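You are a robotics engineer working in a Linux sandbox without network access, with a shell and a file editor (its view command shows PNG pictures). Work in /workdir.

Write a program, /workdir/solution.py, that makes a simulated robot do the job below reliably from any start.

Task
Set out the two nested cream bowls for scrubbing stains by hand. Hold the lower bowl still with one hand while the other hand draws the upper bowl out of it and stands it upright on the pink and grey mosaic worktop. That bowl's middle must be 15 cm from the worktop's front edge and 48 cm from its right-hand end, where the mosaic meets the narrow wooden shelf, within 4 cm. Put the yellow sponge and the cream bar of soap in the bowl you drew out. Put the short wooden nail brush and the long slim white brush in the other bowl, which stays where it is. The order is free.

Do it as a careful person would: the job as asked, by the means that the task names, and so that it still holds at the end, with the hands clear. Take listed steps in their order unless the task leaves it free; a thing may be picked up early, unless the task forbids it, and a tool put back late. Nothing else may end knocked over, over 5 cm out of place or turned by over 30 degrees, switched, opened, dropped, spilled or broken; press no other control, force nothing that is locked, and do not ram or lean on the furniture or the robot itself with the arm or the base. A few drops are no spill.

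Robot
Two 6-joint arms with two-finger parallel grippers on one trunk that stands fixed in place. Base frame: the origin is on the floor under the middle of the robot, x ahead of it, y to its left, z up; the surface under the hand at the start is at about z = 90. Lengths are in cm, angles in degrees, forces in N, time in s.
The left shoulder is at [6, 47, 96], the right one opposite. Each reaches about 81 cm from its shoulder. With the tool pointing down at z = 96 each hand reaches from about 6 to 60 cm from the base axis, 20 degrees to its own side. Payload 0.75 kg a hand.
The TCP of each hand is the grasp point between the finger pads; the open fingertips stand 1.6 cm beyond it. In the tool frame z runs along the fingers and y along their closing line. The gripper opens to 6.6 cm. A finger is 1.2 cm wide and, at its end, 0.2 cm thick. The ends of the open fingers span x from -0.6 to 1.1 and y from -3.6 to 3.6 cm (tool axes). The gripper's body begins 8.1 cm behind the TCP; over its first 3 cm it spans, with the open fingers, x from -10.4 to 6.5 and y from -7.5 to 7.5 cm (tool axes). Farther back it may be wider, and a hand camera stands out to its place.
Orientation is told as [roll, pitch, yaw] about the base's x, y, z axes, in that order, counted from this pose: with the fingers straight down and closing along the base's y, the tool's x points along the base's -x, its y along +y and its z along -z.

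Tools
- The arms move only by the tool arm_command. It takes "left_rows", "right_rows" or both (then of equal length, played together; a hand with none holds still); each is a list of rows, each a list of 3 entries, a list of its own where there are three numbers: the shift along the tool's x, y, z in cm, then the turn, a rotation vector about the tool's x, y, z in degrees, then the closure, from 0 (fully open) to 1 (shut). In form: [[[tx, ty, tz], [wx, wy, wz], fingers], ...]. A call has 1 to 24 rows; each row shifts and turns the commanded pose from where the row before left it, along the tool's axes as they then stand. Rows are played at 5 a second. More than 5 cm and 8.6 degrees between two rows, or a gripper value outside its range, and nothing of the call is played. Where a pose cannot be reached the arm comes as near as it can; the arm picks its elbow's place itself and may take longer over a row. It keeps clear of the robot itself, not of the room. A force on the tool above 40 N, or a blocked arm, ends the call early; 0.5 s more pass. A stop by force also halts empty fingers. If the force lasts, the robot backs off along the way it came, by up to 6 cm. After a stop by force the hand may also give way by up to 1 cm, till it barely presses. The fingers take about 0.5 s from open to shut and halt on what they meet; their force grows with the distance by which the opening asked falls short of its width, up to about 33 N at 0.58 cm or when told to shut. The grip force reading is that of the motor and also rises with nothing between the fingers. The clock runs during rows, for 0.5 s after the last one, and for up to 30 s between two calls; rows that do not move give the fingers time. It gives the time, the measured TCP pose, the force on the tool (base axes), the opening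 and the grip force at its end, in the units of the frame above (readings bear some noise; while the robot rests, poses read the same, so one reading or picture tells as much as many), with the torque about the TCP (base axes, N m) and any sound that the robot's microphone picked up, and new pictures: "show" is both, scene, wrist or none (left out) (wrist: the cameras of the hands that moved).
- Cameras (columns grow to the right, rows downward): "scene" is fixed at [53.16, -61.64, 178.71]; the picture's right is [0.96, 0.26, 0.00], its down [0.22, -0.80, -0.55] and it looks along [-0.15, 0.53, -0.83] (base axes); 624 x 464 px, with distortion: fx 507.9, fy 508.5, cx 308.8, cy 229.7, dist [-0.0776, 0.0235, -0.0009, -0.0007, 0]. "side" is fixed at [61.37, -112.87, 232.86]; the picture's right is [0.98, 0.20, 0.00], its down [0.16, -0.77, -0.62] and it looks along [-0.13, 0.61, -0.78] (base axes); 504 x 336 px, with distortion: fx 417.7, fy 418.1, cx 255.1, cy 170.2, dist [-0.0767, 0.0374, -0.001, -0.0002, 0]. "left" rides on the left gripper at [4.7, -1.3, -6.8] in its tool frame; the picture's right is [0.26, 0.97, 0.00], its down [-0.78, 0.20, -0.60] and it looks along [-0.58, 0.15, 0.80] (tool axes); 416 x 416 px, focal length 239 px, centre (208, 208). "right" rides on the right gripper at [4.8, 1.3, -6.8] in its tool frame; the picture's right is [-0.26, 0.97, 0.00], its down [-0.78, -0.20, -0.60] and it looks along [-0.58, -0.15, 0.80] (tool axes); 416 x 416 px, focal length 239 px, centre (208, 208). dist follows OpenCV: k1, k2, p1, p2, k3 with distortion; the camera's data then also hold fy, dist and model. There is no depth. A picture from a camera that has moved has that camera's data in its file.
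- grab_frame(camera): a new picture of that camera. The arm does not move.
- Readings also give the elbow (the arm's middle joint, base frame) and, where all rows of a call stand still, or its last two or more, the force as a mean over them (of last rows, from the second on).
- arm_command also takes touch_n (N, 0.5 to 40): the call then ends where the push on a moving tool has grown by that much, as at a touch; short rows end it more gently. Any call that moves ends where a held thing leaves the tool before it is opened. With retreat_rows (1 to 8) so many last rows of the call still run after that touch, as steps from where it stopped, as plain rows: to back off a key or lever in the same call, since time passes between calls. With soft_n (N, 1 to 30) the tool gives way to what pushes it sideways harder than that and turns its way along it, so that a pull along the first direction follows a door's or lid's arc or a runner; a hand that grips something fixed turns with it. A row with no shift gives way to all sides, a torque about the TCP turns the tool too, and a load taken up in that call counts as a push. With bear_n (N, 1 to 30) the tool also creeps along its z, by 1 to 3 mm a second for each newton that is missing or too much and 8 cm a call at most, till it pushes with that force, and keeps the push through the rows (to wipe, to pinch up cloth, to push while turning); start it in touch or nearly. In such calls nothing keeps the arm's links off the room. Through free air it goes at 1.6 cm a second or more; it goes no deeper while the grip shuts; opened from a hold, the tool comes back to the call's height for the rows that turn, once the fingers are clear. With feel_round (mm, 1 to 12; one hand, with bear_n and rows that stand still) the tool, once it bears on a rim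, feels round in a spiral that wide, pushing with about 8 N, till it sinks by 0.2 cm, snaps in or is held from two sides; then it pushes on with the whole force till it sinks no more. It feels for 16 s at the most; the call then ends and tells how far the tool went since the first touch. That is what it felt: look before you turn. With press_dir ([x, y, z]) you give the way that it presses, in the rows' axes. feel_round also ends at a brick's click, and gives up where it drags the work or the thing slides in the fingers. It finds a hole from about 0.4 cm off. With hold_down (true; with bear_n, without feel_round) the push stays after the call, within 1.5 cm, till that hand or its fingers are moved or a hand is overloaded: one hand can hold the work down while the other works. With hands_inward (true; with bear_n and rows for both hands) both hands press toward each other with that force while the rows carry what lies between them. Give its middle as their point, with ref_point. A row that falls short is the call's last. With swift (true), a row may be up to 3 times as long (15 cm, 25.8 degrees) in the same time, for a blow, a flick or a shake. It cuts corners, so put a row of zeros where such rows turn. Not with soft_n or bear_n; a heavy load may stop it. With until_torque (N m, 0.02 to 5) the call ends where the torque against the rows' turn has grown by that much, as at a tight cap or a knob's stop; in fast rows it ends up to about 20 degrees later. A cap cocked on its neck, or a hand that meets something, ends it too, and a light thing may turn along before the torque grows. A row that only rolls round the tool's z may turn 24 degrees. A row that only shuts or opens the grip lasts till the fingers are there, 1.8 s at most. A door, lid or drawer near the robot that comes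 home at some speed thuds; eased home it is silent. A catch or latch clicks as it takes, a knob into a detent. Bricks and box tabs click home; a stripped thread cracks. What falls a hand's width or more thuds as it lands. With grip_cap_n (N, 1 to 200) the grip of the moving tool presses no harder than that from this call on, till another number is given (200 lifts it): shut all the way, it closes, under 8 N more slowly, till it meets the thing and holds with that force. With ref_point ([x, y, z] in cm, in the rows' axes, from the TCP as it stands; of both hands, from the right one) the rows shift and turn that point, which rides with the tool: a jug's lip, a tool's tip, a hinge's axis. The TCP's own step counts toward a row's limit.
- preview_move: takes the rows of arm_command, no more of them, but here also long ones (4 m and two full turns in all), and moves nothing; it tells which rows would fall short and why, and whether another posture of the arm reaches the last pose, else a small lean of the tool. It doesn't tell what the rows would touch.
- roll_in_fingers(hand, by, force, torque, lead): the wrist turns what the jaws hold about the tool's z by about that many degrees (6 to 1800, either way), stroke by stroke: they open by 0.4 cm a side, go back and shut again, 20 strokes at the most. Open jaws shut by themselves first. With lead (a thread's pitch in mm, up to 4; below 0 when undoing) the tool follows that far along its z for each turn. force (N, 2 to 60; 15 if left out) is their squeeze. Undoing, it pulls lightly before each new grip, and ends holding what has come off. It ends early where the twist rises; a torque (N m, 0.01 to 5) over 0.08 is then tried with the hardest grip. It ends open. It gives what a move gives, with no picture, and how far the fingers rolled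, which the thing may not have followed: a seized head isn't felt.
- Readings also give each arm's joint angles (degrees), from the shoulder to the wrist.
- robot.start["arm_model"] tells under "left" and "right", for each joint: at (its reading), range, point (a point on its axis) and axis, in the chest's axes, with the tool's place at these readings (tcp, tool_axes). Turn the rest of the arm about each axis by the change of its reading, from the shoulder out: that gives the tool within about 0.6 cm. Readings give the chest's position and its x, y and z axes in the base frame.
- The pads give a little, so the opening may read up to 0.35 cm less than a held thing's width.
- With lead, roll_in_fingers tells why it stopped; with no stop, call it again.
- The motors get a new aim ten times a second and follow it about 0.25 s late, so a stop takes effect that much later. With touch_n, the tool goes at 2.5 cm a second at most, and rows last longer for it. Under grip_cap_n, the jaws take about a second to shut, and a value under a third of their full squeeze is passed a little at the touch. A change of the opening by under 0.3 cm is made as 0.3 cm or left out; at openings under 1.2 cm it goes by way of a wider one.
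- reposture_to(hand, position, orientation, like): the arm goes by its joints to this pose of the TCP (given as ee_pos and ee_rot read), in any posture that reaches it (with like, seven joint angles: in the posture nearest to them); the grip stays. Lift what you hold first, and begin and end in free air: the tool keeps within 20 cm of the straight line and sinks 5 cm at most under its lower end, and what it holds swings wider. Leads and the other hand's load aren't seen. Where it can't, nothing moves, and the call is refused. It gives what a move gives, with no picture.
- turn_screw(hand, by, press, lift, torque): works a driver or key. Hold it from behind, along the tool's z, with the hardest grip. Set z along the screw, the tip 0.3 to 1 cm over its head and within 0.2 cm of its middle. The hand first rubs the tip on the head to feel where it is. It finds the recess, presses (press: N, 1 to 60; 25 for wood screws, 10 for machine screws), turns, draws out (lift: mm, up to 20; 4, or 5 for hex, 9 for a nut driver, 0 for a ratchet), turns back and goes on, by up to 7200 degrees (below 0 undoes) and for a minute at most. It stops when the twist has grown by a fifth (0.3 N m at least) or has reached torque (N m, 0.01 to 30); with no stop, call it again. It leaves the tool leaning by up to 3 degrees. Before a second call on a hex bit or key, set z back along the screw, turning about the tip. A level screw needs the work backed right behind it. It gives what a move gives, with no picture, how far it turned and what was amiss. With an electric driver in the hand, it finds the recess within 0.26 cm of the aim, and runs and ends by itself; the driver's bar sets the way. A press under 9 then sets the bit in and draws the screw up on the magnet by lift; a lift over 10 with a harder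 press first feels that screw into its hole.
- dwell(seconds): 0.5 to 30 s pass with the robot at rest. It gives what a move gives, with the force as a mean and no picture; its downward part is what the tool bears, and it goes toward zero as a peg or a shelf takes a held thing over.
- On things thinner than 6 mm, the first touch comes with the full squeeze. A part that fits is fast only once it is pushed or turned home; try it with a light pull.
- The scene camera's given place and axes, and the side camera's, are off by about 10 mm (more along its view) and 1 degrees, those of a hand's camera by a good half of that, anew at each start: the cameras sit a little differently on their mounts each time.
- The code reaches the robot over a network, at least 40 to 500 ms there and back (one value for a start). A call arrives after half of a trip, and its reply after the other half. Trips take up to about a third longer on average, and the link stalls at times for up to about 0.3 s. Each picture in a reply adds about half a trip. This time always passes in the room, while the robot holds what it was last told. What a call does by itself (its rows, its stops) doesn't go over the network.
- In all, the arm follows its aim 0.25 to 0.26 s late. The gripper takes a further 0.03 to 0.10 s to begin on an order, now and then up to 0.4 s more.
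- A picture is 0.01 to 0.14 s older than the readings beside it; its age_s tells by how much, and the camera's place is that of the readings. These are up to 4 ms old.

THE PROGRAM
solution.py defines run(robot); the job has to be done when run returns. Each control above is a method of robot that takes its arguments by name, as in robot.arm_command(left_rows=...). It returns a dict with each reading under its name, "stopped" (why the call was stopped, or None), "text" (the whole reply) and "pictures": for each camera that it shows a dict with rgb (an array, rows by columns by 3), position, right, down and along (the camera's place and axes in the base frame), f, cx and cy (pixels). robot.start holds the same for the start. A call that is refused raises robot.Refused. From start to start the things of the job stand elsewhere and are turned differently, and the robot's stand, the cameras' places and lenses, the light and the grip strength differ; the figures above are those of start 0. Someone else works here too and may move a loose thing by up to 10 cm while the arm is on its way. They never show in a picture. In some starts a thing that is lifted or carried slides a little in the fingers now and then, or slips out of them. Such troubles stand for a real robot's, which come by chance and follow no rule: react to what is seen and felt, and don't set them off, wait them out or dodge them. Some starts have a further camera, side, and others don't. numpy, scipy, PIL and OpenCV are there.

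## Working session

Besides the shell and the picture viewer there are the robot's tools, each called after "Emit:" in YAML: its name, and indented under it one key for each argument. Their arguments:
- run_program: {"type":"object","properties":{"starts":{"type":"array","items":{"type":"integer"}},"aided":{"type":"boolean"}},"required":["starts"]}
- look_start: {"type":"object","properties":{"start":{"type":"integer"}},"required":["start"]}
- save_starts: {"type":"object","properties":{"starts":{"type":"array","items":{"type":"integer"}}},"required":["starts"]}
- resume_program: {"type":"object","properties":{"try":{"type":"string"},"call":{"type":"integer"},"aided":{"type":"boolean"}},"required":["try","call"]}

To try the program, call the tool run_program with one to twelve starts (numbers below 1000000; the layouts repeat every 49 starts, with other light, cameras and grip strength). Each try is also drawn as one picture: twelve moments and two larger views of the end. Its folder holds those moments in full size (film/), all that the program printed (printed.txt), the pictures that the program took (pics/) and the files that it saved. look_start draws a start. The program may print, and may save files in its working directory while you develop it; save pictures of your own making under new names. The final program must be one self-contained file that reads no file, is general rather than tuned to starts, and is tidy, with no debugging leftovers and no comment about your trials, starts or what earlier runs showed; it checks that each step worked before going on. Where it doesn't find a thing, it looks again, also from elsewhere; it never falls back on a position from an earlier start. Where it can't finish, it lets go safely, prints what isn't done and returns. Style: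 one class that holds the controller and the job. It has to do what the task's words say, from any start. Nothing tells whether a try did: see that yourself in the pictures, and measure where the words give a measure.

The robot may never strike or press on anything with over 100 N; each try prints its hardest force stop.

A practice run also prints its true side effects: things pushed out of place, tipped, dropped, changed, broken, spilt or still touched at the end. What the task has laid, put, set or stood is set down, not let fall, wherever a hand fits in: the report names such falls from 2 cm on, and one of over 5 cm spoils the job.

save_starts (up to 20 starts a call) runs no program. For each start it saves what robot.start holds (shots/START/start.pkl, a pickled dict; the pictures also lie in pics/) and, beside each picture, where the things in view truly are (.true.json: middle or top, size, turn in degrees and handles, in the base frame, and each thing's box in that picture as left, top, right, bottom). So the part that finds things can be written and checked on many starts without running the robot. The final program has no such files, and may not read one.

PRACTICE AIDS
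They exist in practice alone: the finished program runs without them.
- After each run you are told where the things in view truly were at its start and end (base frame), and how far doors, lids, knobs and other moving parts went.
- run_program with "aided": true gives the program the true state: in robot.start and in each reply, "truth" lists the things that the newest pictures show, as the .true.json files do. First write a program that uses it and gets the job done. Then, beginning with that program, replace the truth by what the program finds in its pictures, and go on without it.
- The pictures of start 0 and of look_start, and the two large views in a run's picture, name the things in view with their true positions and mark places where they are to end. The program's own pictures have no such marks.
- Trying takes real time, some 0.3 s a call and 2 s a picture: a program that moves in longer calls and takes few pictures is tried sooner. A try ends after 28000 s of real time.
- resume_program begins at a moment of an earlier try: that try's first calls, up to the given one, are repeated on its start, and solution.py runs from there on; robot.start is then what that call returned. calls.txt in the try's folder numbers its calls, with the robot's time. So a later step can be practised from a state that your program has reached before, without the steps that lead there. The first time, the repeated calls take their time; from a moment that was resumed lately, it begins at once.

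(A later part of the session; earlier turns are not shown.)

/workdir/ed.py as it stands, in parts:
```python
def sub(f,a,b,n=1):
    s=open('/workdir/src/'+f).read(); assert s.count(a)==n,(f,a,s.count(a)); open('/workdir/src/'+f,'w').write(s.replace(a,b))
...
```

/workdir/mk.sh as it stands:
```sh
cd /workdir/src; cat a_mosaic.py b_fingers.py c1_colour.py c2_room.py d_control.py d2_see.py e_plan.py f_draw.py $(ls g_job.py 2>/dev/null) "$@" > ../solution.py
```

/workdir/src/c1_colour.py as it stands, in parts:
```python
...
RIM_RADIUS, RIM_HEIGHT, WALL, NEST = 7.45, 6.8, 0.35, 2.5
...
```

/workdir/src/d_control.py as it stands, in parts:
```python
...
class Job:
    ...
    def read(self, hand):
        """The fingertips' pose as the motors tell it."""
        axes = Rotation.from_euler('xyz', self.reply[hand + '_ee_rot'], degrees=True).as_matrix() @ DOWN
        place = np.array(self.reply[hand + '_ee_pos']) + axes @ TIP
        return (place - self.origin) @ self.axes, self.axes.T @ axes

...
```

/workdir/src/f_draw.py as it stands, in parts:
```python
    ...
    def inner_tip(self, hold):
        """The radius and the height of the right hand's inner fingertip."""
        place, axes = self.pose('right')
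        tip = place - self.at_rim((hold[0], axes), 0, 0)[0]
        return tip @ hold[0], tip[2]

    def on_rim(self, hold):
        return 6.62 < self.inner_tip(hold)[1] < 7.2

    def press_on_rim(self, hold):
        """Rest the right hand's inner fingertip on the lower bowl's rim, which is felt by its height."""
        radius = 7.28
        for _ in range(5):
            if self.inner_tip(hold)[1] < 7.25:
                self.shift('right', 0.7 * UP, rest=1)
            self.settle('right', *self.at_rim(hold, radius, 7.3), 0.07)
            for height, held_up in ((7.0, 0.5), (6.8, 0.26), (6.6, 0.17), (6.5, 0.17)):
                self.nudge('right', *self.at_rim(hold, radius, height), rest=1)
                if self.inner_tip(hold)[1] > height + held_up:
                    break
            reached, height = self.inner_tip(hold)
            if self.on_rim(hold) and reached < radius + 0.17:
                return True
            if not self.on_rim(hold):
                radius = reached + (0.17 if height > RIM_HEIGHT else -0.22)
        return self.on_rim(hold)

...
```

```bash
cd /workdir && cat src/d_control.py src/d2_see.py
```

```text
# ---------------------------------------------------------------- the controller

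HANDS = ('left', 'right')
DOWN = np.diag([-1.0, 1.0, -1.0])
FULL_WIDTH, ROW_SHIFT, ROW_TURN = 6.6, 4.9, 8.5
# How far friction makes the shoulder and the elbow trail their commands, in degrees, and how far the shoulder
# sags for each cm that the elbow stands out.
FRICTION, SAG = np.array([0.97, 0.2]), 0.05
# Directions in which a hand's camera sees past the fingers.
SIGHT_LINES = np.vstack([box_points(np.linspace(-0.75, 0.75, 6), [-0.75, -0.5, -0.25], [1]),
                         box_points([-0.75, 0, 0.75], [0], [1]), box_points([0], [0.25, 0.5, 0.75], [1])])

# Where the hands look from: the fingertips' place, the outward lean and the yaw from the arm's direction.
LOOKOUTS = {'left': [((8, 58, 21), 0, 0), ((7, 60, 19), -15, 30), ((18, 62, 18), 5, -60), ((12, 46, 21), 0, 40)],
            'right': [((5, 4, 20), 0, 0), ((2, 8, 19), -15, -15), ((18, 4, 18), 0, 50), ((10, 22, 21), 0, -50)]}
HOLD_TILT = 42
ATTEMPTS = 7
GOAL = np.array([15.0, 48.0, 0.0])
# Which hand brings each thing to which bowl, in this order.
ERRANDS = {'soap': ('left', 'upper bowl'), 'sponge': ('left', 'upper bowl'),
           'nail brush': ('right', 'lower bowl'), 'white brush': ('right', 'lower bowl')}
# How each thing is taken: the heights of the grip's middle and of the fingertips, the openings to come down with,
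# the places along the thing, the force, the thing's width under it, the opening to let go with, and how far an end
# may sink if the thing swings between the fingers.
Grip = namedtuple('Grip', 'height tip_height openings offsets force width release swing')
GRIPS = {'sponge': Grip(1.6, 0.5, (6.6,), (0.6, -0.6, 1.8, -1.8, 3.0), 6, 4.8, 6.6, 0.5),
         'soap': Grip(1.1, 0.35, (6.6, 5.8), (0, -1, 1), 12, 4.6, 5.4, 1),
         'nail brush': Grip(2.4, 0.9, (6.6, 5.8, 4.8), (0, -1.2, 1.2), 10, 3.5, 5.0, 1.5),
         'white brush': Grip(1.5, 0.3, (4.0, 3.0, 2.3), (-1.5, -2.7, 0, 1.5), 15, 1.2, 2.0, 5)}
# How each thing may lie in a bowl: its slopes, its distances from the bowl's middle, what such distance costs beside
# height, and how much both matter. The long brush has to lean on the rim, head down beside the short one.
LAYINGS = {'sponge': ((0, -12, 12), (0,), 0.2, 1), 'soap': ((0, -12, 12), (0,), 0.2, 1),
           'nail brush': ((0, -12, 12), (-0.8, 0.8), 0.2, 1),
           'white brush': ((17, 20, 23), (-2.6, -2, -1.3, 0, 1.3, 2, 2.6), 0.15, 8)}

# pose and above are the hand's poses at the thing and at the safe height; grip is the hand's pose in the thing's frame.
Grasp = namedtuple('Grasp', 'cost pose opening grip above')
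Release = namedtuple('Release', 'cost pose opening spot above')


def attitude(lean, yaw):
    """Tool axes: pointing down and turned by yaw, then tilted so that the fingers point along the
    horizontal vector lean, by its length in degrees."""
    return turn(np.cross(lean, UP)) @ turn(UP * yaw) @ DOWN


def lean_and_yaw(axes, about):
    """The inverse of attitude, with the yaw within half a turn of about."""
    flat = axes[:, 2] * [1, 1, 0]
    lean = flat / max(np.linalg.norm(flat), 1e-9) * np.degrees(np.arctan2(np.linalg.norm(flat), -axes[2, 2]))
    upright = turn(np.cross(lean, UP)).T @ axes @ DOWN
    yaw = np.degrees(np.arctan2(upright[1, 0], upright[0, 0]))
    return lean, (yaw - about + 180) % 360 - 180 + about


class Job:
    """Poses are in the worktop's frame: from the mosaic's front right corner, x to the back, y to the left."""

    def __init__(self, robot):
        self.robot = robot
        self.reply = robot.start
        self.origin, self.axes = np.zeros(3), np.eye(3)
        self.aim, self.sent, self.lead = {}, {}, {}
        self.closure = dict.fromkeys(HANDS, 0.0)
        self.offset = {hand: np.zeros(3) for hand in HANDS}
        self.skew = {hand: np.zeros(3) for hand in HANDS}
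        self.mount, self.mount_fit = {}, dict.fromkeys(HANDS, -1.0)
        self.mount_views = {hand: [] for hand in HANDS}
        self.fixed = {}
        self.shoulder, self.links = {}, {}
        self.things, self.holder, self.nested = {}, {}, True
        self.lost, self.failures, self.widths = set(), [], {}
        self.load, self.grip = dict.fromkeys(HANDS), dict.fromkeys(HANDS)

    # ------------------------------------------------------------ where the hands are

    def read(self, hand):
        """The fingertips' pose as the motors tell it."""
        axes = Rotation.from_euler('xyz', self.reply[hand + '_ee_rot'], degrees=True).as_matrix() @ DOWN
        place = np.array(self.reply[hand + '_ee_pos']) + axes @ TIP
        return (place - self.origin) @ self.axes, self.axes.T @ axes

    def width(self, hand):
        return self.reply[hand + '_gripper_width']

    def wrist(self, hand, place, axes):
        """From the shoulder to the wrist."""
        return place - axes @ (TIP + UP * self.links[hand][2]) - self.shoulder[hand]

    def skew_axes(self, hand, place, axes):
        """The directions in which the joints' play turns the hand: two level ones and the tool's own."""
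        out = unit(self.wrist(hand, place, axes) * [1, 1, 0])
        return np.column_stack([out, np.cross(UP, out), axes[:, 2]])

    def pose(self, hand):
        """The fingertips' pose, corrected by what the hand's camera last showed."""
        place, axes = self.read(hand)
        return place + self.offset[hand], turn(self.skew_axes(hand, place, axes) @ self.skew[hand]) @ axes

    def as_read(self, hand, place, axes):
        """The reading at which the hand truly has this pose."""
        return place - self.offset[hand], turn(-self.skew_axes(hand, place, axes) @ self.skew[hand]) @ axes

    def arm(self, hand, place, axes):
        """For a pose as read: from the shoulder to the elbow, from there to the wrist, and the joints' axis."""
        upper, fore, _ = self.links[hand]
        wrist = self.wrist(hand, place, axes)
        reach, side = np.linalg.norm(wrist), unit(np.cross(UP, wrist))
        rise = np.arccos(np.clip((upper ** 2 + reach ** 2 - fore ** 2) / (2 * upper * reach), -1, 1))
        elbow = upper * (np.cos(rise) * wrist + np.sin(rise) * np.cross(wrist, side)) / reach
        return elbow, wrist - elbow, side

    def strain(self, hand, place, axes):
        """How awkward a true pose is for the arm: 0 at ease, 1 near the limit of its reach or of its wrist."""
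        elbow, forearm, side = self.arm(hand, *self.as_read(hand, place, axes))
        spare = self.links[hand][:2].sum() - np.linalg.norm(elbow + forearm)
        hinge = np.cross(forearm, axes[:, 2])
        bend = np.degrees(np.arctan2(np.linalg.norm(hinge), forearm @ axes[:, 2])) * np.sign(hinge @ side)
        roll = np.degrees(np.arctan2(hinge @ axes[:, 0], hinge @ axes[:, 1]))
        return max(0, (5 - spare) / 4, (38 - bend) / 18, (bend - 105) / 16, (abs(roll) - 120) / 35)

    def facing(self, hand, place):
        """The direction from the hand's shoulder to a place, in degrees."""
        x, y, _ = place - self.shoulder[hand]
        return np.degrees(np.arctan2(y, x))

    # ------------------------------------------------------------ moving

    def take_aim(self, hand):
        """The robot has set its commanded pose to the measured one."""
        place, axes = self.aim[hand] = self.read(hand)
        self.sent[hand], self.lead[hand] = (place - axes @ TIP, axes), np.zeros(2)

    def recover_aim(self, hand):
        """The commanded pose is in doubt. Take it to be the one that has brought the hand to where it is."""
        lead = self.lead[hand]
        self.take_aim(hand)
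        self.lead[hand] = lead
        self.row_to(hand, *self.aim[hand])

    def row_to(self, hand, place, axes):
        """The row that moves the aim here. The shoulder and the elbow are led on against their friction."""
        wrist = self.wrist(hand, place, axes)
        place = place - unit(wrist) * max(0, np.linalg.norm(wrist) + 0.8 - self.links[hand][:2].sum())
        arms = [self.arm(hand, *pose) for pose in (self.aim[hand], (place, axes))]
        slopes = np.array([[np.arcsin(-unit(link)[2]) for link in arm[:2]] for arm in arms])
        shoulder, forearm = np.degrees(slopes[1] - slopes[0])
        self.lead[hand] = np.clip(self.lead[hand] + 6 * np.array([shoulder, forearm - shoulder]), -FRICTION, FRICTION)
        self.aim[hand] = place, axes
        elbow, _, side = arms[1]
        sag = SAG * elbow @ np.cross(side, UP)
        for pivot, lead in ((elbow, self.lead[hand][1]), (0, self.lead[hand][0] - sag)):
            swing, pivot = turn(side * lead), self.shoulder[hand] + pivot
            place, axes = pivot + swing @ (place - pivot), swing @ axes
        shift, swing = composed(inverse(self.sent[hand]), (place - axes @ TIP, axes))
        shift, swing = limited(shift, ROW_SHIFT), limited(turn_vector(swing), ROW_TURN)
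        self.sent[hand] = composed(self.sent[hand], (shift, turn(swing)))
        return [shift.tolist(), swing.tolist(), self.closure[hand]]

    def rows_to(self, hand, goal, goal_axes, step):
        start, axes = self.aim[hand]
        lean, yaw = lean_and_yaw(axes, self.facing(hand, start))
        goal_lean, goal_yaw = lean_and_yaw(goal_axes, self.facing(hand, goal))
        swing = np.hypot(np.linalg.norm(goal_lean - lean), goal_yaw - yaw)
        count = int(max(np.linalg.norm(goal - start) / step, swing / min(6.0, 3 * step + 1))) + 1
        return [self.row_to(hand, start + share * (goal - start),
                            attitude(lean + share * (goal_lean - lean), yaw + share * (goal_yaw - yaw)))
                for share in np.arange(1, count + 1) / count]

    def play(self, hand, path, step=3.0, width=None, rest=0, **options):
        """Take the aim through poses as the motors tell them. False if the robot stopped early."""
        if width is not None:
            self.closure[hand] = float(np.clip(1 - width / FULL_WIDTH, 0, 1))
        rows = [row for pose in path for row in self.rows_to(hand, *pose, step)]
        rows += [[[0, 0, 0], [0, 0, 0], self.closure[hand]]] * rest
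        for first in range(0, len(rows), 24):
            self.reply = self.robot.arm_command(**{hand + '_rows': rows[first:first + 24]}, **options)
            stopped = bool(self.reply['stopped']) or 'out of reach' in self.reply['text']
            if stopped:
                if self.reply['stopped']:
                    self.take_aim(hand)
                else:
                    self.recover_aim(hand)
                break
        if self.grip[hand]:
            self.things[self.load[hand]] = composed(self.pose(hand), inverse(self.grip[hand]))
        if stopped and f'({hand} hand): the held thing left' in self.reply['text']:
            self.load[hand] = self.grip[hand] = None
        return not stopped

    def move(self, hand, *poses, **options):
        """Go through these true poses."""
        return self.play(hand, [self.as_read(hand, *pose) for pose in poses], **options)

    def nudge(self, hand, place, axes, **options):
        """Go to a true pose nearby, allowing for the lag that the hand has now."""
        now, now_axes = self.pose(hand)
        aim, aim_axes = self.aim[hand]
        return self.play(hand, [(aim + place - now, axes @ now_axes.T @ aim_axes)], **options)

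    def shift(self, hand, by, **options):
        place, axes = self.pose(hand)
        return self.nudge(hand, place + by, axes, **options)

    def lag(self, hand):
        return self.read(hand)[0] - self.aim[hand][0]

    def settle(self, hand, place, axes, tolerance=0.15, step=1.5):
        """Go to a true pose and work off the lag of the soft joints. If something is in the way, ease off: False."""
        for attempt in range(9):
            if np.linalg.norm(place - self.pose(hand)[0]) < tolerance + 0.04 * max(0, attempt - 1):
                return True
            if not self.nudge(hand, place, axes, step=step, rest=1):
                return False
            if np.linalg.norm(self.lag(hand)) > 1.9:
                self.play(hand, [self.read(hand)])
                return False
        return np.linalg.norm(place - self.pose(hand)[0]) < 0.6

    def set_fingers(self, hand, width, rest=2, **options):
        self.play(hand, [], width=width, rest=rest + 1, **options)

    def holding(self, hand):
        name = self.load[hand]
        return name is not None and self.width(hand) > (0.15 if name in BOWLS else 0.3 * SIZES[name][1])

    def let_go(self, hand, width):
        self.load[hand] = self.grip[hand] = None
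        self.set_fingers(hand, width, rest=3)

    def lower(self, hand, end):
        """Go toward a true place in small steps, till what the hand holds comes to rest and the hand falls behind."""
        way, length, least = unit(end - self.pose(hand)[0]), 0.8, np.inf
        while self.holding(hand) and (end - self.pose(hand)[0]) @ way > 0.15:
            place, axes = self.aim[hand]
            if not self.play(hand, [(place + length * way, axes)]):
                return
            behind, length = -self.lag(hand) @ way, 0.4
            least = min(least, behind)
            if behind > least + 0.75:
                self.play(hand, [(place, axes)])
                return

    def withdraw(self, hand, back=0.0):
        """Draw the fingers back along their length, and rise to the safe height."""
        place, axes = self.pose(hand)
        place = place - back * axes[:, 2]
        rise = self.safe_height() - placed(gripper_points(FULL_WIDTH), (place, axes))[:, 2].min()
        if back or rise > 0.8:
            self.move(hand, (place, axes), (place + max(rise, 0) * UP, axes), step=1.5)

    def park(self, hand, lookout=None):
        """Go to a lookout, or as near to it as is comfortable."""
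        place, lean, yaw = lookout or LOOKOUTS[hand][0]
        facing = self.facing(hand, np.array(place))
        for back in range(0, 16):
            pose = place - back * heading(facing), attitude(heading(facing) * (lean + 2 * back), facing + yaw)
            if self.strain(hand, *pose) < 0.7:
                break
        self.withdraw(hand)
        self.move(hand, pose, width=FULL_WIDTH)
        if np.linalg.norm(self.lag(hand)) > 1.5:
            self.recover_aim(hand)

    # ------------------------------------------------------------ looking

    def given_view(self, picture):
        axes = np.column_stack([picture['right'], picture['down'], picture['along']])
        return make_view(picture, (np.array(picture['position']) - self.origin) @ self.axes, self.axes.T @ axes)

    def picture(self, camera):
        return self.robot.grab_frame(camera=camera)['pictures'][camera]

    def learn_mount(self, hand, picture):
        """Find where the hand's camera truly sits, from the outline of the open fingers."""
        (place, axes), view = self.read(hand), self.given_view(picture)
        self.mount_views[hand].append({**view, 'p': (view['p'] - place) @ axes, 'R': axes.T @ view['R']})
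        mount, fit = fit_mount(self.mount_views[hand][-3:], self.width(hand))
        if fit > self.mount_fit[hand]:
            self.mount[hand], self.mount_fit[hand] = mount, fit

    def look(self, hand, afresh=False):
        """A list with the view of the hand's camera at its true pose, which also corrects the hand's pose.
        The list is empty if the mosaic isn't recognised. afresh doesn't rely on the earlier corrections."""
        picture = self.picture(hand)
        if afresh and self.mount_fit[hand] < 0.97 and len(self.mount_views[hand]) < 8 and not self.closure[hand]:
            self.learn_mount(hand, picture)
        mount, (place, axes) = self.mount[hand], self.read(hand)
        guess, guess_axes = self.pose(hand)
        view = make_view(picture, guess + guess_axes @ mount['p'], guess_axes @ mount['R'])
        view['hidden'] = finger_mask(mount, self.width(hand))
        view = register(view, view['hidden'] | silhouette(view, self.covers(), 3), 9 if afresh else 4.5)
        if view is None:
            return []
        true_axes = view['R'] @ mount['R'].T
        true_place = view['p'] - true_axes @ mount['p']
        if np.linalg.norm(true_place - guess) > np.interp(view['agreeing'], [30, 200], [1.2 + 2 * afresh, 4.5]):
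            return []
        self.offset[hand] = true_place - place
        self.skew[hand] = np.linalg.solve(self.skew_axes(hand, place, axes), turn_vector(true_axes @ axes.T))
        return [add_colours(view)]

    def locate(self, hand):
        """Look from a new posture. If that fails, learn the hand's pose at places nearby with a freer view."""
        views = self.look(hand)
        if views:
            return views
        place, axes = self.pose(hand)
        raised = place + 4 * UP, axes
        others = [(raised[0] + 9 * heading(azimuth), axes) for azimuth in range(0, 360, 45)]
        others.sort(key=lambda pose: self.effort(hand, *pose) - 8 * self.outlook(hand, *pose))
        for pose in others[:3]:
            self.move(hand, raised, pose, step=2)
            views = self.look(hand) or self.look(hand, afresh=True)
            if views:
                break
        self.move(hand, raised, (place, axes), step=2)
        return self.look(hand) or views

    def place_camera(self, name, picture):
        """Find a fixed camera's pose over the worktop. The first one also gives the worktop's frame."""
        if not self.fixed:
            self.origin, self.axes = np.zeros(3), np.eye(3)
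            self.origin, self.axes = find_worktop(self.given_view(picture), WORKTOP_HEIGHT)
        given = self.given_view(picture)
        view = register(given, np.zeros(given['rgb'].shape[:2], bool), 3)
        if view is None or view['agreeing'] < 200:
            return False
        if not self.fixed:
            yaw = turn_vector(self.axes @ given['R'] @ view['R'].T)[2]
            self.axes = turn(UP * yaw * (abs(yaw) > 3))
            self.origin[:2] = (picture['position'] - self.axes @ view['p'])[:2]
        self.fixed[name] = view['p'], view['R']
        return True

    def set_up(self):
        """Find the worktop in the fixed cameras' pictures, and the arms in its frame."""
        start = self.robot.start
        for name in ('scene', 'side'):
            if name in start['pictures'] and not self.place_camera(name, start['pictures'][name]):
                self.place_camera(name, self.picture(name))
        if not self.fixed:
            raise RuntimeError('the mosaic worktop was not found')
        chest, chest_axes = np.array(start['chest position']), np.array(start['chest axes'])
        for hand in HANDS:
            model = start['arm_model'][hand]
            joints = np.array([model['point'][1], model['point'][3], model['point'][5], model['tcp']])
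            self.shoulder[hand] = (chest + joints[0] @ chest_axes - self.origin) @ self.axes
            self.links[hand] = np.linalg.norm(np.diff(joints, axis=0), axis=1)
            self.take_aim(hand)

    # ------------------------------------------------------------ keeping track of the things

    def fixed_views(self):
        views = [make_view(self.picture(name), *pose) for name, pose in self.fixed.items()]
        return [hide_furniture(add_colours({**view, 'hidden': np.zeros(view['rgb'].shape[:2], bool)}))
                for view in views]

    def look_from(self, hand, lookout):
        self.park(hand, lookout)
        return self.look(hand, afresh=True)

    def sightings(self, views=()):
        """Ever more views of the worktop, as the free hands go from one lookout to the next."""
        views = list(views)
        for lookouts in zip(*LOOKOUTS.values()):
            for hand, lookout in zip(HANDS, lookouts):
                if not self.load[hand]:
                    views += self.look_from(hand, lookout)
            yield views + self.fixed_views()

    def covers(self, *without):
        """The parts of all things but these and what lies in them."""
        return [part for name, pose in self.things.items() if not {name, self.holder.get(name)} & set(without)
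                for part in parts_at(name, *pose)]

    def fit_stack(self, views, place, slid=(0, 0), play=0.02):
        """Update the nested bowls from their outline near this place. The upper one has slid aside by about slid."""
        def pose_of(numbers):
            return [(np.r_[numbers[:2] + share * numbers[2:], 0], np.eye(3)) for share in (0, 1)]

        numbers, share, _ = fit_outline(views, 'stack', pose_of, [*place[:2], *slid], [1, 1, play, play],
                                        self.covers(*BOWLS))
        if share > 0.4:
            (lower, axes), (upper, _) = pose_of(numbers)
            self.things.update({'lower bowl': (lower, axes), 'upper bowl': (upper + NEST * UP, axes)})
        return share > 0.4

    def fit_thing(self, name, views, place, yaw, **options):
        """Update a thing on the worktop from its outline near this place and yaw. What lies in it goes with it."""
        place, yaw, share = fit_lying(views, name, place, yaw, self.covers(name), **options)
        if share < 0.4:
            return False
        was, was_axes = self.things.get(name, (place, np.eye(3)))
        if name not in LOPSIDED and heading(yaw) @ was_axes[:, 0] < 0:
            yaw += 180
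        self.things[name] = place, turn(UP * yaw)
        self.holder.pop(name, None)
        for content in self.holder:
            if self.holder[content] == name:
                self.things[content] = self.things[content][0] + place - was, self.things[content][1]
        return True

    def recognise(self, name, views, near=None):
        """Update a thing that these views show on the worktop, or near a given place. False if they don't."""
        if name in BOWLS and self.nested:
            score, place, _ = search(views, 'stack', self.covers(*BOWLS), near)
            return score > 0.35 and self.fit_stack(views, place)
        score, place, yaw = search(views, name, self.covers(name), near)
        if name == 'nail brush':
            bristles_up = search(views, name, self.covers(name), near, sunk=2.1)
            if bristles_up[0] > 1.15 * score:
                score, place, yaw = bristles_up
        slides = np.arange(-4.5, 5, 1.5) if name == 'white brush' else (0,)
        return score > (0.45 if name in self.holder else 0.3) and self.fit_thing(name, views, place, yaw, slides=slides)

    def recognise_bowls(self, views, disturbed):
        """Update the bowls. If the upper one has just been handled, they may be either nested or apart."""
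        near = self.things['lower bowl'][0] if 'lower bowl' in self.things else None
        if disturbed:
            covers = self.covers(*BOWLS)
            _, place, _ = search(views, 'lower bowl', covers, near)
            as_stack, as_bowl = (fit_lying(views, kind, place, 0, covers)[2] for kind in ('stack', 'lower bowl'))
            self.nested = as_stack > as_bowl
            self.things.pop('upper bowl', None)
        return self.recognise('lower bowl', views, near) and (self.nested or self.recognise('upper bowl', views))

    def review(self, views=(), bowls_handled=False):
        """Find everything anew after a step. What shows nowhere, and isn't in a bowl, is lost."""
        missing = set(SIZES)
        for views in self.sightings(views):
            if self.recognise_bowls(views, bowls_handled and not self.holder):
                found = {name for name in SIZES if name in missing and self.recognise(name, views)}
                missing -= found | set(self.holder)
                if missing <= self.lost:
                    break
        else:
            if not self.recognise_bowls(views, False):
                raise RuntimeError('the bowls were not found standing upright')
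        self.lost = missing - set(self.holder)
        for name in self.lost:
            self.things.pop(name, None)

    def note_arrival(self, name, bowl, pose):
        """The thing has come to rest in the bowl, about at the pose it had in the hand. It may have tipped a little."""
        def unlike(spot):
            return np.linalg.norm(np.r_[(spot[0] - pose[0])[:2], turn_vector(spot[1] @ pose[1].T) / 10])

        place, axes = min((spot for _, spot in self.spots_in(bowl, name)), key=unlike)
        self.things[name], self.holder[name] = (place + 0.4 * UP, axes), bowl
        self.lost.discard(name)

    def check_arrival(self, hand, name, bowl):
        """After a thing has left the hand: it is in the bowl if the hand's camera shows it there, or if it left
        over the bowl and shows nowhere else."""
        pose, middle = self.things[name], self.things[bowl][0]
        over = np.linalg.norm((pose[0] - middle)[:2]) < RIM_RADIUS
        if over and any(shows_in_bowl(view, name, pose, middle) for view in self.look(hand)):
            self.note_arrival(name, bowl, pose)
        self.review()
        if over and name in self.lost:
            self.note_arrival(name, bowl, pose)

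    def watch_bowl(self, name, views, play=0.02):
        """Update a bowl from a hand's views, or else from the fixed cameras. False if it isn't where it was."""
        views = views or self.fixed_views()
        if not self.nested:
            return self.fit_thing(name, views, self.things[name][0], 0)
        lower, upper = (self.things[bowl][0] for bowl in BOWLS)
        return self.fit_stack(views, lower, (upper - lower)[:2], play)

    def watch(self, name, views, either_way):
        """Update a loose thing from a hand's views, or else from the fixed cameras. False if it has moved."""
        was, was_axes = self.things[name]
        if not self.fit_thing(name, views or self.fixed_views(), was, turn_vector(was_axes)[2], either_way=either_way):
            return False
        place, axes = self.things[name]
        along, across, _ = (place - was) @ axes
        return np.hypot(along / 1.6, across / 1.2) < 1 and axes[:, 0] @ was_axes[:, 0] > np.cos(np.radians(10))

    def inspect(self, hand, name):
        """Update a slim thing from close above it as well as from the lookouts, which tells its ends apart."""
        place, axes = self.things[name]
        yaw = (turn_vector(axes)[2] - self.facing(hand, place) + 90) % 180 - 90
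        close = self.look_from(hand, (place + (self.safe_height() + 2) * UP, 0, yaw))
        self.recognise(name, next(self.sightings(close)), place)

    def survey(self):
        """Learn where the hands truly are, and find all the things."""
        views = []
        for hand in HANDS:
            seen = []
            for lookout in LOOKOUTS[hand][1:]:
                if not seen or self.mount_fit[hand] < 0.85:
                    seen += self.look_from(hand, lookout)
            if not seen:
                raise RuntimeError(f"the {hand} hand's camera doesn't show the worktop")
            views += seen
        self.review(views)
```

```bash
cd /workdir && sed -n 1,110p src/a_mosaic.py; cat src/c2_room.py; cat ed.py; cat src/x_dev.py
```

```text
"""Set out two nested bowls on a mosaic worktop, and put a sponge, a bar of soap and two brushes into them.

The mosaic serves as a map: every picture is matched to its tile pattern, which gives the camera's true pose and so
that of the hand. The things are found by their colour, and placed by fitting their shapes to their outlines.
Lengths are in cm and angles in degrees. A pose is a pair of a place and axes (as columns).
"""
from collections import namedtuple
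from functools import lru_cache
from itertools import product

import cv2
import numpy as np
from scipy.ndimage import distance_transform_edt, map_coordinates
from scipy.optimize import least_squares
from scipy.spatial import cKDTree
from scipy.spatial.transform import Rotation

# The mosaic as seen from the robot: '#' is a pink tile, '.' a grey one.
TILES = """
.##..#.###.##.##.#.#..#
.##.#.#..##.#.#.##.#..#
.##.#.#.######...##.###
..#.#.#.##.#..#.#.#.##.
.###.#####.#...######.#
###..##.###.##..#.##.#.
#.#..##.#.#.#.###.#.###
###.#.####.#..#.##.#.#.
.##.#.##.##.#.#.##.####
#.##.##.###.###.#.##.##
#..##.##.##.#.##.#.#.#.
##.#.#..##.#.#..##.#.##
.#.#.##..#.##.#..#.#.#.
.#..#####.#.#..###.##.#
##.##..#.#.#...#.##.#..
#####.#.###...###.#.#..
#.####.#.#.#.###.#.#.#.
#.##.###..#.###.#...##.
.#.###.##.##.#.####.#.#
###.#.##...#...###.#.##
"""
PINK = np.array([[c == '#' for c in row[::-1]] for row in TILES.split()[::-1]])
DEPTH, FRONT_WIDTH, BACK_WIDTH, WORKTOP_HEIGHT = 60.35, 70.6, 68.37, 90.0
# Things lie in the front part, which the arms reach.
REACHED_DEPTH = 41.0
GROUT = 0.45
MAP_SCALE, MAP_MARGIN = 4, 12
UP = np.array([0.0, 0.0, 1.0])


# ---------------------------------------------------------------- geometry

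def turn(vector):
    """The rotation matrix of a rotation vector in degrees."""
    return Rotation.from_rotvec(vector, degrees=True).as_matrix()


def turn_vector(matrix):
    return Rotation.from_matrix(matrix).as_rotvec(degrees=True)


def unit(v):
    return np.asarray(v, float) / np.linalg.norm(v)


def limited(v, length):
    return v * length / max(length, np.linalg.norm(v))


def heading(degrees):
    return np.array([np.cos(np.radians(degrees)), np.sin(np.radians(degrees)), 0.0])


def box_points(*spans):
    return np.stack(np.meshgrid(*spans), -1).reshape(-1, 3)


def placed(points, pose):
    return points @ pose[1].T + pose[0]


def composed(pose, local):
    """A pose that is given in the frame of another one."""
    return placed(local[0], pose), pose[1] @ local[1]


def inverse(pose):
    return -pose[0] @ pose[1], pose[1].T


def between(start, end, length):
    """The pose that lies this far from start on the straight way to end."""
    return start[0] + length * unit(end[0] - start[0]), start[1]


# ---------------------------------------------------------------- cameras

def make_view(picture, place, axes):
    """A picture with its camera's place and axes (columns: right, down, along)."""
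    rgb = np.asarray(picture['rgb'], np.float32)
    return {'rgb': rgb, 'log': np.log(rgb + 6), 'p': place, 'R': axes,
            'f': np.array([picture['f'], picture.get('fy', picture['f'])]),
            'c': np.array([picture['cx'], picture['cy']]),
            'dist': np.array(picture.get('dist', np.zeros(5)), float)}


def project(view, points):
    d = (np.asarray(points, float) - view['p']) @ view['R']
    xy = np.clip(d[..., :2] / np.maximum(d[..., 2:], 1e-3), -1.5, 1.5)
    if view['dist'].any():
        k1, k2, p1, p2, k3 = view['dist']


# ---------------------------------------------------------------- room to move

SIZES = {'sponge': np.array([9.2, 5.95, 3.5]), 'soap': np.array([7.4, 4.6, 2.0]),
         'nail brush': np.array([9.5, 3.6, 3.4]), 'white brush': np.array([15.6, 1.9, 2.6])}
# A bowl's inside as radius and height.
HOLLOW = np.array([[0, 0.95], [3.3, 1.05], [4.25, 1.5], [4.86, 2], [5.38, 2.5], [5.8, 3], [6.13, 3.5], [6.4, 4],
                   [6.8, 5], [7.05, 6.1], [RIM_RADIUS - WALL, RIM_HEIGHT], [RIM_RADIUS, RIM_HEIGHT]])
# Cuts through a finger: how far behind its tip, from and to which x, and how thick.
FINGER_CUTS = np.array([[0, -0.5, 0.5, 0.2], [2.6, -1.44, 1.0, 1.24], [5, -2.3, 1.5, 2.3], [7, -2.8, 2.0, 4.0],
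                        [9.7, -2.8, 2.0, 4.2]])


def bowl_distances():
    """The distance from a bowl's wall, in steps of 0.05 over the radius and the height (from -8)."""
    wall = np.zeros((320, 480), np.uint8)
    section = (np.vstack([[0, 0], PROFILE, HOLLOW[::-1]]) + [0, 8]) * 20
    cv2.fillPoly(wall, [section.round().astype(np.int32)[:, ::-1]], 1)
    return (distance_transform_edt(1 - wall) - distance_transform_edt(wall)) / 20


def skin(kind):
    """Points spread over a thing's surface."""
    if kind in BOWLS:
        return BOWL[::3]
    if kind == 'white brush':
        x = np.arange(-7.8, 4, 0.3)
        line = np.column_stack([x, np.interp(x, *HANDLE.T[:2]), np.interp(x, *HANDLE.T[::2])])
        handle = line[:, None] + [[0, -0.6, 0], [0, 0, -0.55], [0, 0.6, 0]]
        return np.vstack([handle.reshape(-1, 3), box_points(np.linspace(4, 7.8, 8), [-0.65, 0.65], [0.1, 2.0])])
    length, width, height = SIZES[kind]
    underside = box_points(np.linspace(-1, 1, 7) * (length / 2 - 1), np.linspace(-1, 1, 5) * (width / 2 - 0.3), [0])
    if kind == 'nail brush':
        return np.vstack([*SHAPES[kind], underside * [1.05, 0.85, 1]])
    return np.vstack([rounded_block(length, width, 0, height, 0.7, 0.25), underside])


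BOWL_DISTANCES = bowl_distances()
SKINS = {name: skin(name) for name in (*BOWLS, *SIZES)}


@lru_cache
def gripper_points(width):
    """Points on a gripper that is this far open, in the frame of its fingertips."""
    behind = np.arange(0, 9.6, 0.5)
    low, high, thick = (np.interp(behind, FINGER_CUTS[:, 0], column)[:, None] for column in FINGER_CUTS.T[1:])
    across, outward = np.array([[0, 0.5, 1, 0, 1, 0, 0.25, 0.5, 0.75, 1], [0, 0, 0, 0.5, 0.5, 1, 1, 1, 1, 1]])
    x, y = low + across * (high - low), width / 2 + outward * thick
    finger = np.stack([x, y, 0 * x - behind[:, None]], -1).reshape(-1, 3)
    body = box_points(np.linspace(-10.8, 6.1, 10), np.linspace(-7.5, 7.5, 8), [-9.7, -12.7])
    camera = box_points([2.4, 4.4, 6.4], [-3, -1, 1, 3], [-7.0])
    return np.vstack([finger, finger * [1, -1, 1], body, camera])


def distance(name, pose, points):
    """How far the points are from a thing; less than 0 inside it."""
    local = (points - pose[0]) @ pose[1]
    if name in BOWLS:
        radius, height = np.hypot(local[..., 0], local[..., 1]), local[..., 2] + 8
        return BOWL_DISTANCES[np.minimum(radius * 20, 319).astype(int), np.clip(height * 20, 0, 479).astype(int)]
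    excess = abs(local - UP * SIZES[name][2] / 2) - SIZES[name] / 2
    return np.linalg.norm(np.maximum(excess, 0), axis=-1) + np.minimum(excess.max(-1), 0)


def top(name, pose, points):
    """The height of a level thing's upper surface at these points, or 0 beside it."""
    local = (points - pose[0]) @ pose[1]
    if name in BOWLS:
        radius = np.hypot(local[..., 0], local[..., 1])
        return (np.interp(radius, *HOLLOW.T) + pose[0][2]) * (radius < RIM_RADIUS + 0.1)
    return (SIZES[name][2] + pose[0][2]) * np.all(abs(local[..., :2]) < SIZES[name][:2] / 2 + 0.2, -1)
def sub(f,a,b,n=1):
    s=open('/workdir/src/'+f).read(); assert s.count(a)==n,(f,a,s.count(a)); open('/workdir/src/'+f,'w').write(s.replace(a,b))
def method(f,name,new):
    """Replace a method or function by name."""
    import re
    s=open('/workdir/src/'+f).read(); m=re.search(r'^( *)def %s\(.*?(?=^\1(?:def |# ---|@|class |[A-Z])|\Z)'%name,s,re.S|re.M); assert m,name
    tail=m.group(0)[len(m.group(0).rstrip('\n')):]
    open('/workdir/src/'+f,'w').write(s[:m.start()]+(new.strip('\n')+tail if new.strip() else '')+s[m.end():])


import pickle
np.set_printoptions(precision=2,suppress=True,linewidth=220)
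class Tap:
    """Development only: records every reply."""
    def __init__(s,robot): s.r=robot; s.start=robot.start; s.Refused=robot.Refused; s.log=[('start',{},robot.start)]
    def __getattr__(s,n):
        def f(**k):
            r=getattr(s.r,n)(**k); s.log.append((n,k,r)); return r
        return f
TN={'sponge':('sponge',90),'soap':('soap bar',90),'nail brush':('nail brush',0),'white brush':('stain brush',90)}
def truth(j):
    T=getattr(j,'T',{}); j.T=T
    for _,_,r in j.robot.log[getattr(j,'Tn',0):]:
        L=r.get('truth',[])
        for t in L:
            if t['name']=='mosaic worktop' and 'o' not in T: T['o']=np.array([t['top'][0]-26,t['top'][1]-34,90])
        B=[t for t in L if t['name']=='cereal bowl']
        for t in B: T['lower bowl' if (t['centre']-T['o'])[2]<3.9 and (t['centre']-T['o'])[1]<41 else 'upper bowl']=(t['centre']-T['o'],0,t['tilt'])
        for n,(tn,dy) in TN.items():
            for t in L:
                if t['name']==tn: T[n]=(t['centre']-T['o'],t.get('yaw',0)+dy,t.get('tilt',0))
    j.Tn=len(j.robot.log); return T
def mid(j,n):
    p,A=j.things[n]; return p+A@[.8,0,1.4] if n=='sponge' else p+A[:,2]*(3.4 if n in BOWLS else SIZES[n][2]/2)
def cmp(j,n):
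    T=truth(j)
    if n not in T or n not in j.things: return '%s %s'%(n,j.things[n][0] if n in j.things else None)
    c,y,t=T[n]; A=j.things[n][1]; per=360 if n=='white brush' else 180
    if n in BOWLS: return '%s true %s t%d err %s lean %s'%(n[:5],c,t,mid(j,n)-c,np.degrees(A[:2,2]).round(1))
    return '%s true %s t%d err %s %.0f'%(n,c,t,(mid(j,n)-c)@turn(UP*y),(np.degrees(np.arctan2(A[1,0],A[0,0]))-y+per/2)%per-per/2)
OUT=[]
def say(j,*a): OUT.append(' '.join(map(str,(len(j.robot.log)-1,'%.0fs'%j.reply['clock'],*a))))
def hand(j,h): return '%s %s lag %s w %.2f'%(h[0],j.pose(h)[0],j.lag(h),j.width(h))
def trace(j,name):
    old=getattr(j,name)
    def f(*a,**k):
        r=old(*a,**k); names=[x for x in a if isinstance(x,str)]
        hs=[x for x in names if x in HANDS] or (HANDS if name.endswith(('_bowl','_rim')) else [])
        ns=[x for x in names if x in SHAPES]
        if name=='let_go': ns=[]
        if name.endswith('_bowl') and not ns or name=='find_bowls': ns=BOWLS
        if name=='review': ns=list(j.things); hs=[]
        say(j,name,*names,r if isinstance(r,(bool,np.bool_)) else '',*[hand(j,h) for h in hs],*['\n      '+cmp(j,n) for n in ns]); return r
    setattr(j,name,f)
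_fl=fit_lying
def fit_lying(views,kind,*a,**k):
    r=_fl(views,kind,*a,**k)
    OUT.append('      f %s n%d %.2f'%(kind[:5],len(views),r[2]))
    return r
_se=search
def search(views,kind,*a,**k):
    r=_se(views,kind,*a,**k); OUT.append('      s %s %.2f'%(kind[:5],r[0])); return r
def run(robot):
    j=Job(Tap(robot))
    for n in 'hold_lower_bowl grip_upper_bowl tip_upper_bowl pinch_lower_bowl carry_bowl review let_go watch watch_bowl take lay inspect recover_aim note_arrival shut_on feels_right'.split(): trace(j,n)
    lk=j.look
    def look(h,afresh=False):
        r=lk(h,afresh)
        if not r: say(j,'look',h,False)
        return r
    j.look=look
    try: go(j)
    except Exception:
        import traceback; OUT.append(''.join(l for l in traceback.format_exc().splitlines(True) if not l.startswith('    ') and ', in f' not in l)); print(OUT[-1][-150:])
    finally:
        S=['STOP %d %s %s'%(i,r.get('stopped'),[l[-70:] for l in r['text'].split('\n') if 'out of reach' in l]) for i,(n,k,r) in enumerate(j.robot.log) if r.get('stopped') or 'out of reach' in r.get('text','')]
        OUT.extend(S[:4]+['%d stops'%len(S)])
        pickle.dump(j.robot.log,open('log.pkl','wb')); open('dev.txt','w').write('\n'.join(OUT)+'\n')
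def go(j): j.run()
```

```bash
cd /workdir && cp -r src src_034 && python - <<'E'
from ed import sub
sub('f_draw.py','return 6.62 < self.inner_tip(hold)[1] < 7.2','return 6.62 < self.inner_tip(hold)[1] < 6.97')
sub('f_draw.py','radius = 7.28\n','radius = 7.36\n')
sub('f_draw.py','radius = reached + (0.17 if height > RIM_HEIGHT else -0.22)','radius = radius + 0.13 if height > RIM_HEIGHT else reached - 0.22')
sub('d_control.py','6, 4.8, 6.6, 0.5)','6, 4.8, 6.6, 0)')
sub('d_control.py','12, 4.6, 5.4, 1)','12, 4.6, 5.4, 0.3)')
sub('d_control.py','10, 3.5, 5.0, 1.5)','10, 3.5, 5.0, 0)')
E
grep -n "RIM_HEIGHT\b.*=\|NEST =" src/c1_colour.py | head; sh mk.sh x_dev.py; python -c "import ast;ast.parse(open('solution.py').read())"; cat slips2.py | head -50
```

```text
19:RIM_RADIUS, RIM_HEIGHT, WALL, NEST = 7.45, 6.8, 0.35, 2.5
184:        brim = RIM_HEIGHT + NEST * (kind == 'stack') - 0.3
"""How far a thing flew after it left the hand, against the hand's lean."""
import pickle,sys,glob,numpy as np
from scipy.spatial.transform import Rotation
np.set_printoptions(precision=1,suppress=True,linewidth=200)
for f in sorted(glob.glob('runs/0[123]*/dev.txt')):
    t=open(f).read()
    if 'held thing left' not in t: continue
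    L=pickle.load(open(f.replace('dev.txt','log.pkl'),'rb'))
    for i,(n,k,r) in enumerate(L):
        if 'held thing left' in r.get('text',''):
            h='left' if '(left hand)' in r['text'] else 'right'
            j=max(j for j in range(i) if 'grip_cap_n' in L[j][1]); g=L[j][2]
            T=min((t for t in g['truth'] if t['name'] in('soap bar','nail brush','stain brush','sponge')),key=lambda t:np.linalg.norm(np.array(t['centre'])-g[h+'_ee_pos']))
            d=np.array(r[h+'_ee_pos'])-g[h+'_ee_pos']
            E=[t for m in range(i,min(i+6,len(L))) for t in L[m][2].get('truth',[]) if t['name']==T['name']]
            if not E: continue
            A=Rotation.from_euler('xyz',r[h+'_ee_rot'],degrees=True).as_matrix()@np.diag([-1,1,-1.]); fly=np.array(E[-1]['centre'])-T['centre']-d
            y=A[:,1]*np.sign(A[0,1]); 
            print(f[5:-8].ljust(13),T['name'][:5],'h %.1f'%d[2],'lean',np.degrees(np.arcsin(A[:2,2])),'closing',y,'flew',fly[:2],'%.1f'%np.hypot(*fly[:2]),'tilt',E[-1]['tilt'],'F',g[h+'_grasp_force'],'w',r[h+'_gripper_width'])
```

```bash
cd /workdir && python slips2.py
```

```text
018_start1    soap  h 8.7 lean [ 7.2 -8.3] closing [ 0.3 -0.9  0.2] flew [0.3 0.8] 0.9 tilt 0 F 19.0 w 0.27
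018_start5    nail  h 4.3 lean [ 4.9 40.7] closing [0.9 0.2 0.3] flew [0.6 2.3] 2.4 tilt 0 F 26.2 w 0.0
018_start7    nail  h 8.4 lean [10.8 -3.7] closing [ 0.1 -1.   0.1] flew [1.5 7.5] 7.7 tilt 180 F 22.6 w 0.0
020_start12   soap  h 5.7 lean [-3.1  0.2] closing [ 1.   0.1 -0.1] flew [-0.2 -0.2] 0.3 tilt 0 F 10.2 w 2.63
021_start20   soap  h 5.0 lean [  1.3 -12.2] closing [ 0.6 -0.8  0.2] flew [-0.  -0.1] 0.1 tilt 0 F 10.0 w 2.92
021_start22   soap  h 5.9 lean [7.4 2.2] closing [0.5 0.9 0.1] flew [-0.  -0.1] 0.1 tilt 0 F 9.7 w 2.64
022_start20   soap  h 4.8 lean [ -6.9 -18.3] closing [ 0.6 -0.8  0.2] flew [-0.4 -0.8] 0.9 tilt 0 F 10.3 w 2.96
024_start17   soap  h 8.5 lean [-2.1  1.2] closing [ 0.9 -0.4 -0. ] flew [-1.9  1. ] 2.2 tilt 0 F 10.7 w 1.87
024_start37   nail  h 4.3 lean [ 3.1 28.8] closing [1.  0.1 0.1] flew [0.5 2. ] 2.0 tilt 0 F 9.4 w 1.51
024_start7    nail  h 6.5 lean [10.9 -3.9] closing [ 0.1 -1.   0.1] flew [0.7 0.2] 0.8 tilt 0 F 9.4 w 0.86
025_start61   stain h 8.2 lean [11.4 -3.2] closing [0.3 1.  0. ] flew [ 1.5 -0.4] 1.5 tilt 0 F 12.2 w 0.0
025_start70   soap  h 9.0 lean [0.5 0. ] closing [0.1 1.  0. ] flew [ 5.7 -2.7] 6.3 tilt 0 F 9.8 w 2.11
026_start136  soap  h 8.0 lean [-2.6 -7.5] closing [ 0.4  0.9 -0.1] flew [0.3 0.6] 0.7 tilt 0 F 11.1 w 1.25
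026_start98   nail  h 8.1 lean [9.6 4.4] closing [ 0.4 -0.9  0. ] flew [0.2 0.5] 0.5 tilt 0 F 8.1 w 1.78
028_start68   nail  h 8.3 lean [10.6  0.9] closing [ 0.2 -1.   0. ] flew [1.  3.3] 3.4 tilt 77 F 8.7 w 1.79
028_start68   nail  h 9.2 lean [-7.1 13.6] closing [ 0.5 -0.8 -0.3] flew [-3.  -1.6] 3.4 tilt 90 F 7.9 w 0.57
028_start81   nail  h 4.8 lean [ 8.  20.8] closing [ 1.  -0.   0.1] flew [0.6 1.4] 1.6 tilt 0 F 9.0 w 1.28
031_start63   nail  h 9.1 lean [21.1  8. ] closing [0.2 1.  0.2] flew [2.1 1. ] 2.4 tilt 0 F 9.6 w 0.68
031_start68   stain h 4.1 lean [-2.4 19. ] closing [1.  0.2 0. ] flew [ 0.5 -0.1] 0.5 tilt 2 F 13.0 w 0.0
032_start165  nail  h 9.6 lean [15.5  4. ] closing [ 0.6 -0.8  0.1] flew [10.5  5.1] 11.7 tilt 90 F 9.1 w 0.1
033_start150  soap  h 6.4 lean [ 2.4 -7.6] closing [ 0.5 -0.8  0.1] flew [ 0.  -0.3] 0.3 tilt 0 F 10.4 w 1.94
033_start150  soap  h 8.2 lean [ 2.6 -7.1] closing [ 0.5 -0.8  0.1] flew [-0.5  0.8] 1.0 tilt 0 F 12.7 w 1.91
033_start184  nail  h 11.5 lean [ 3.  28.8] closing [1.  0.1 0.1] flew [9.7 2.1] 9.9 tilt 180 F 9.9 w 1.26
034_start153  nail  h 9.7 lean [12.7 18.1] closing [ 1.  -0.3  0.1] flew [23.8  0.4] 23.8 tilt 180 F 9.1 w 0.93
034_start81   soap  h 4.5 lean [-0.8 -2.2] closing [ 1.  0. -0.] flew [0. 0.] 0.0 tilt 0 F 11.1 w 1.18
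```

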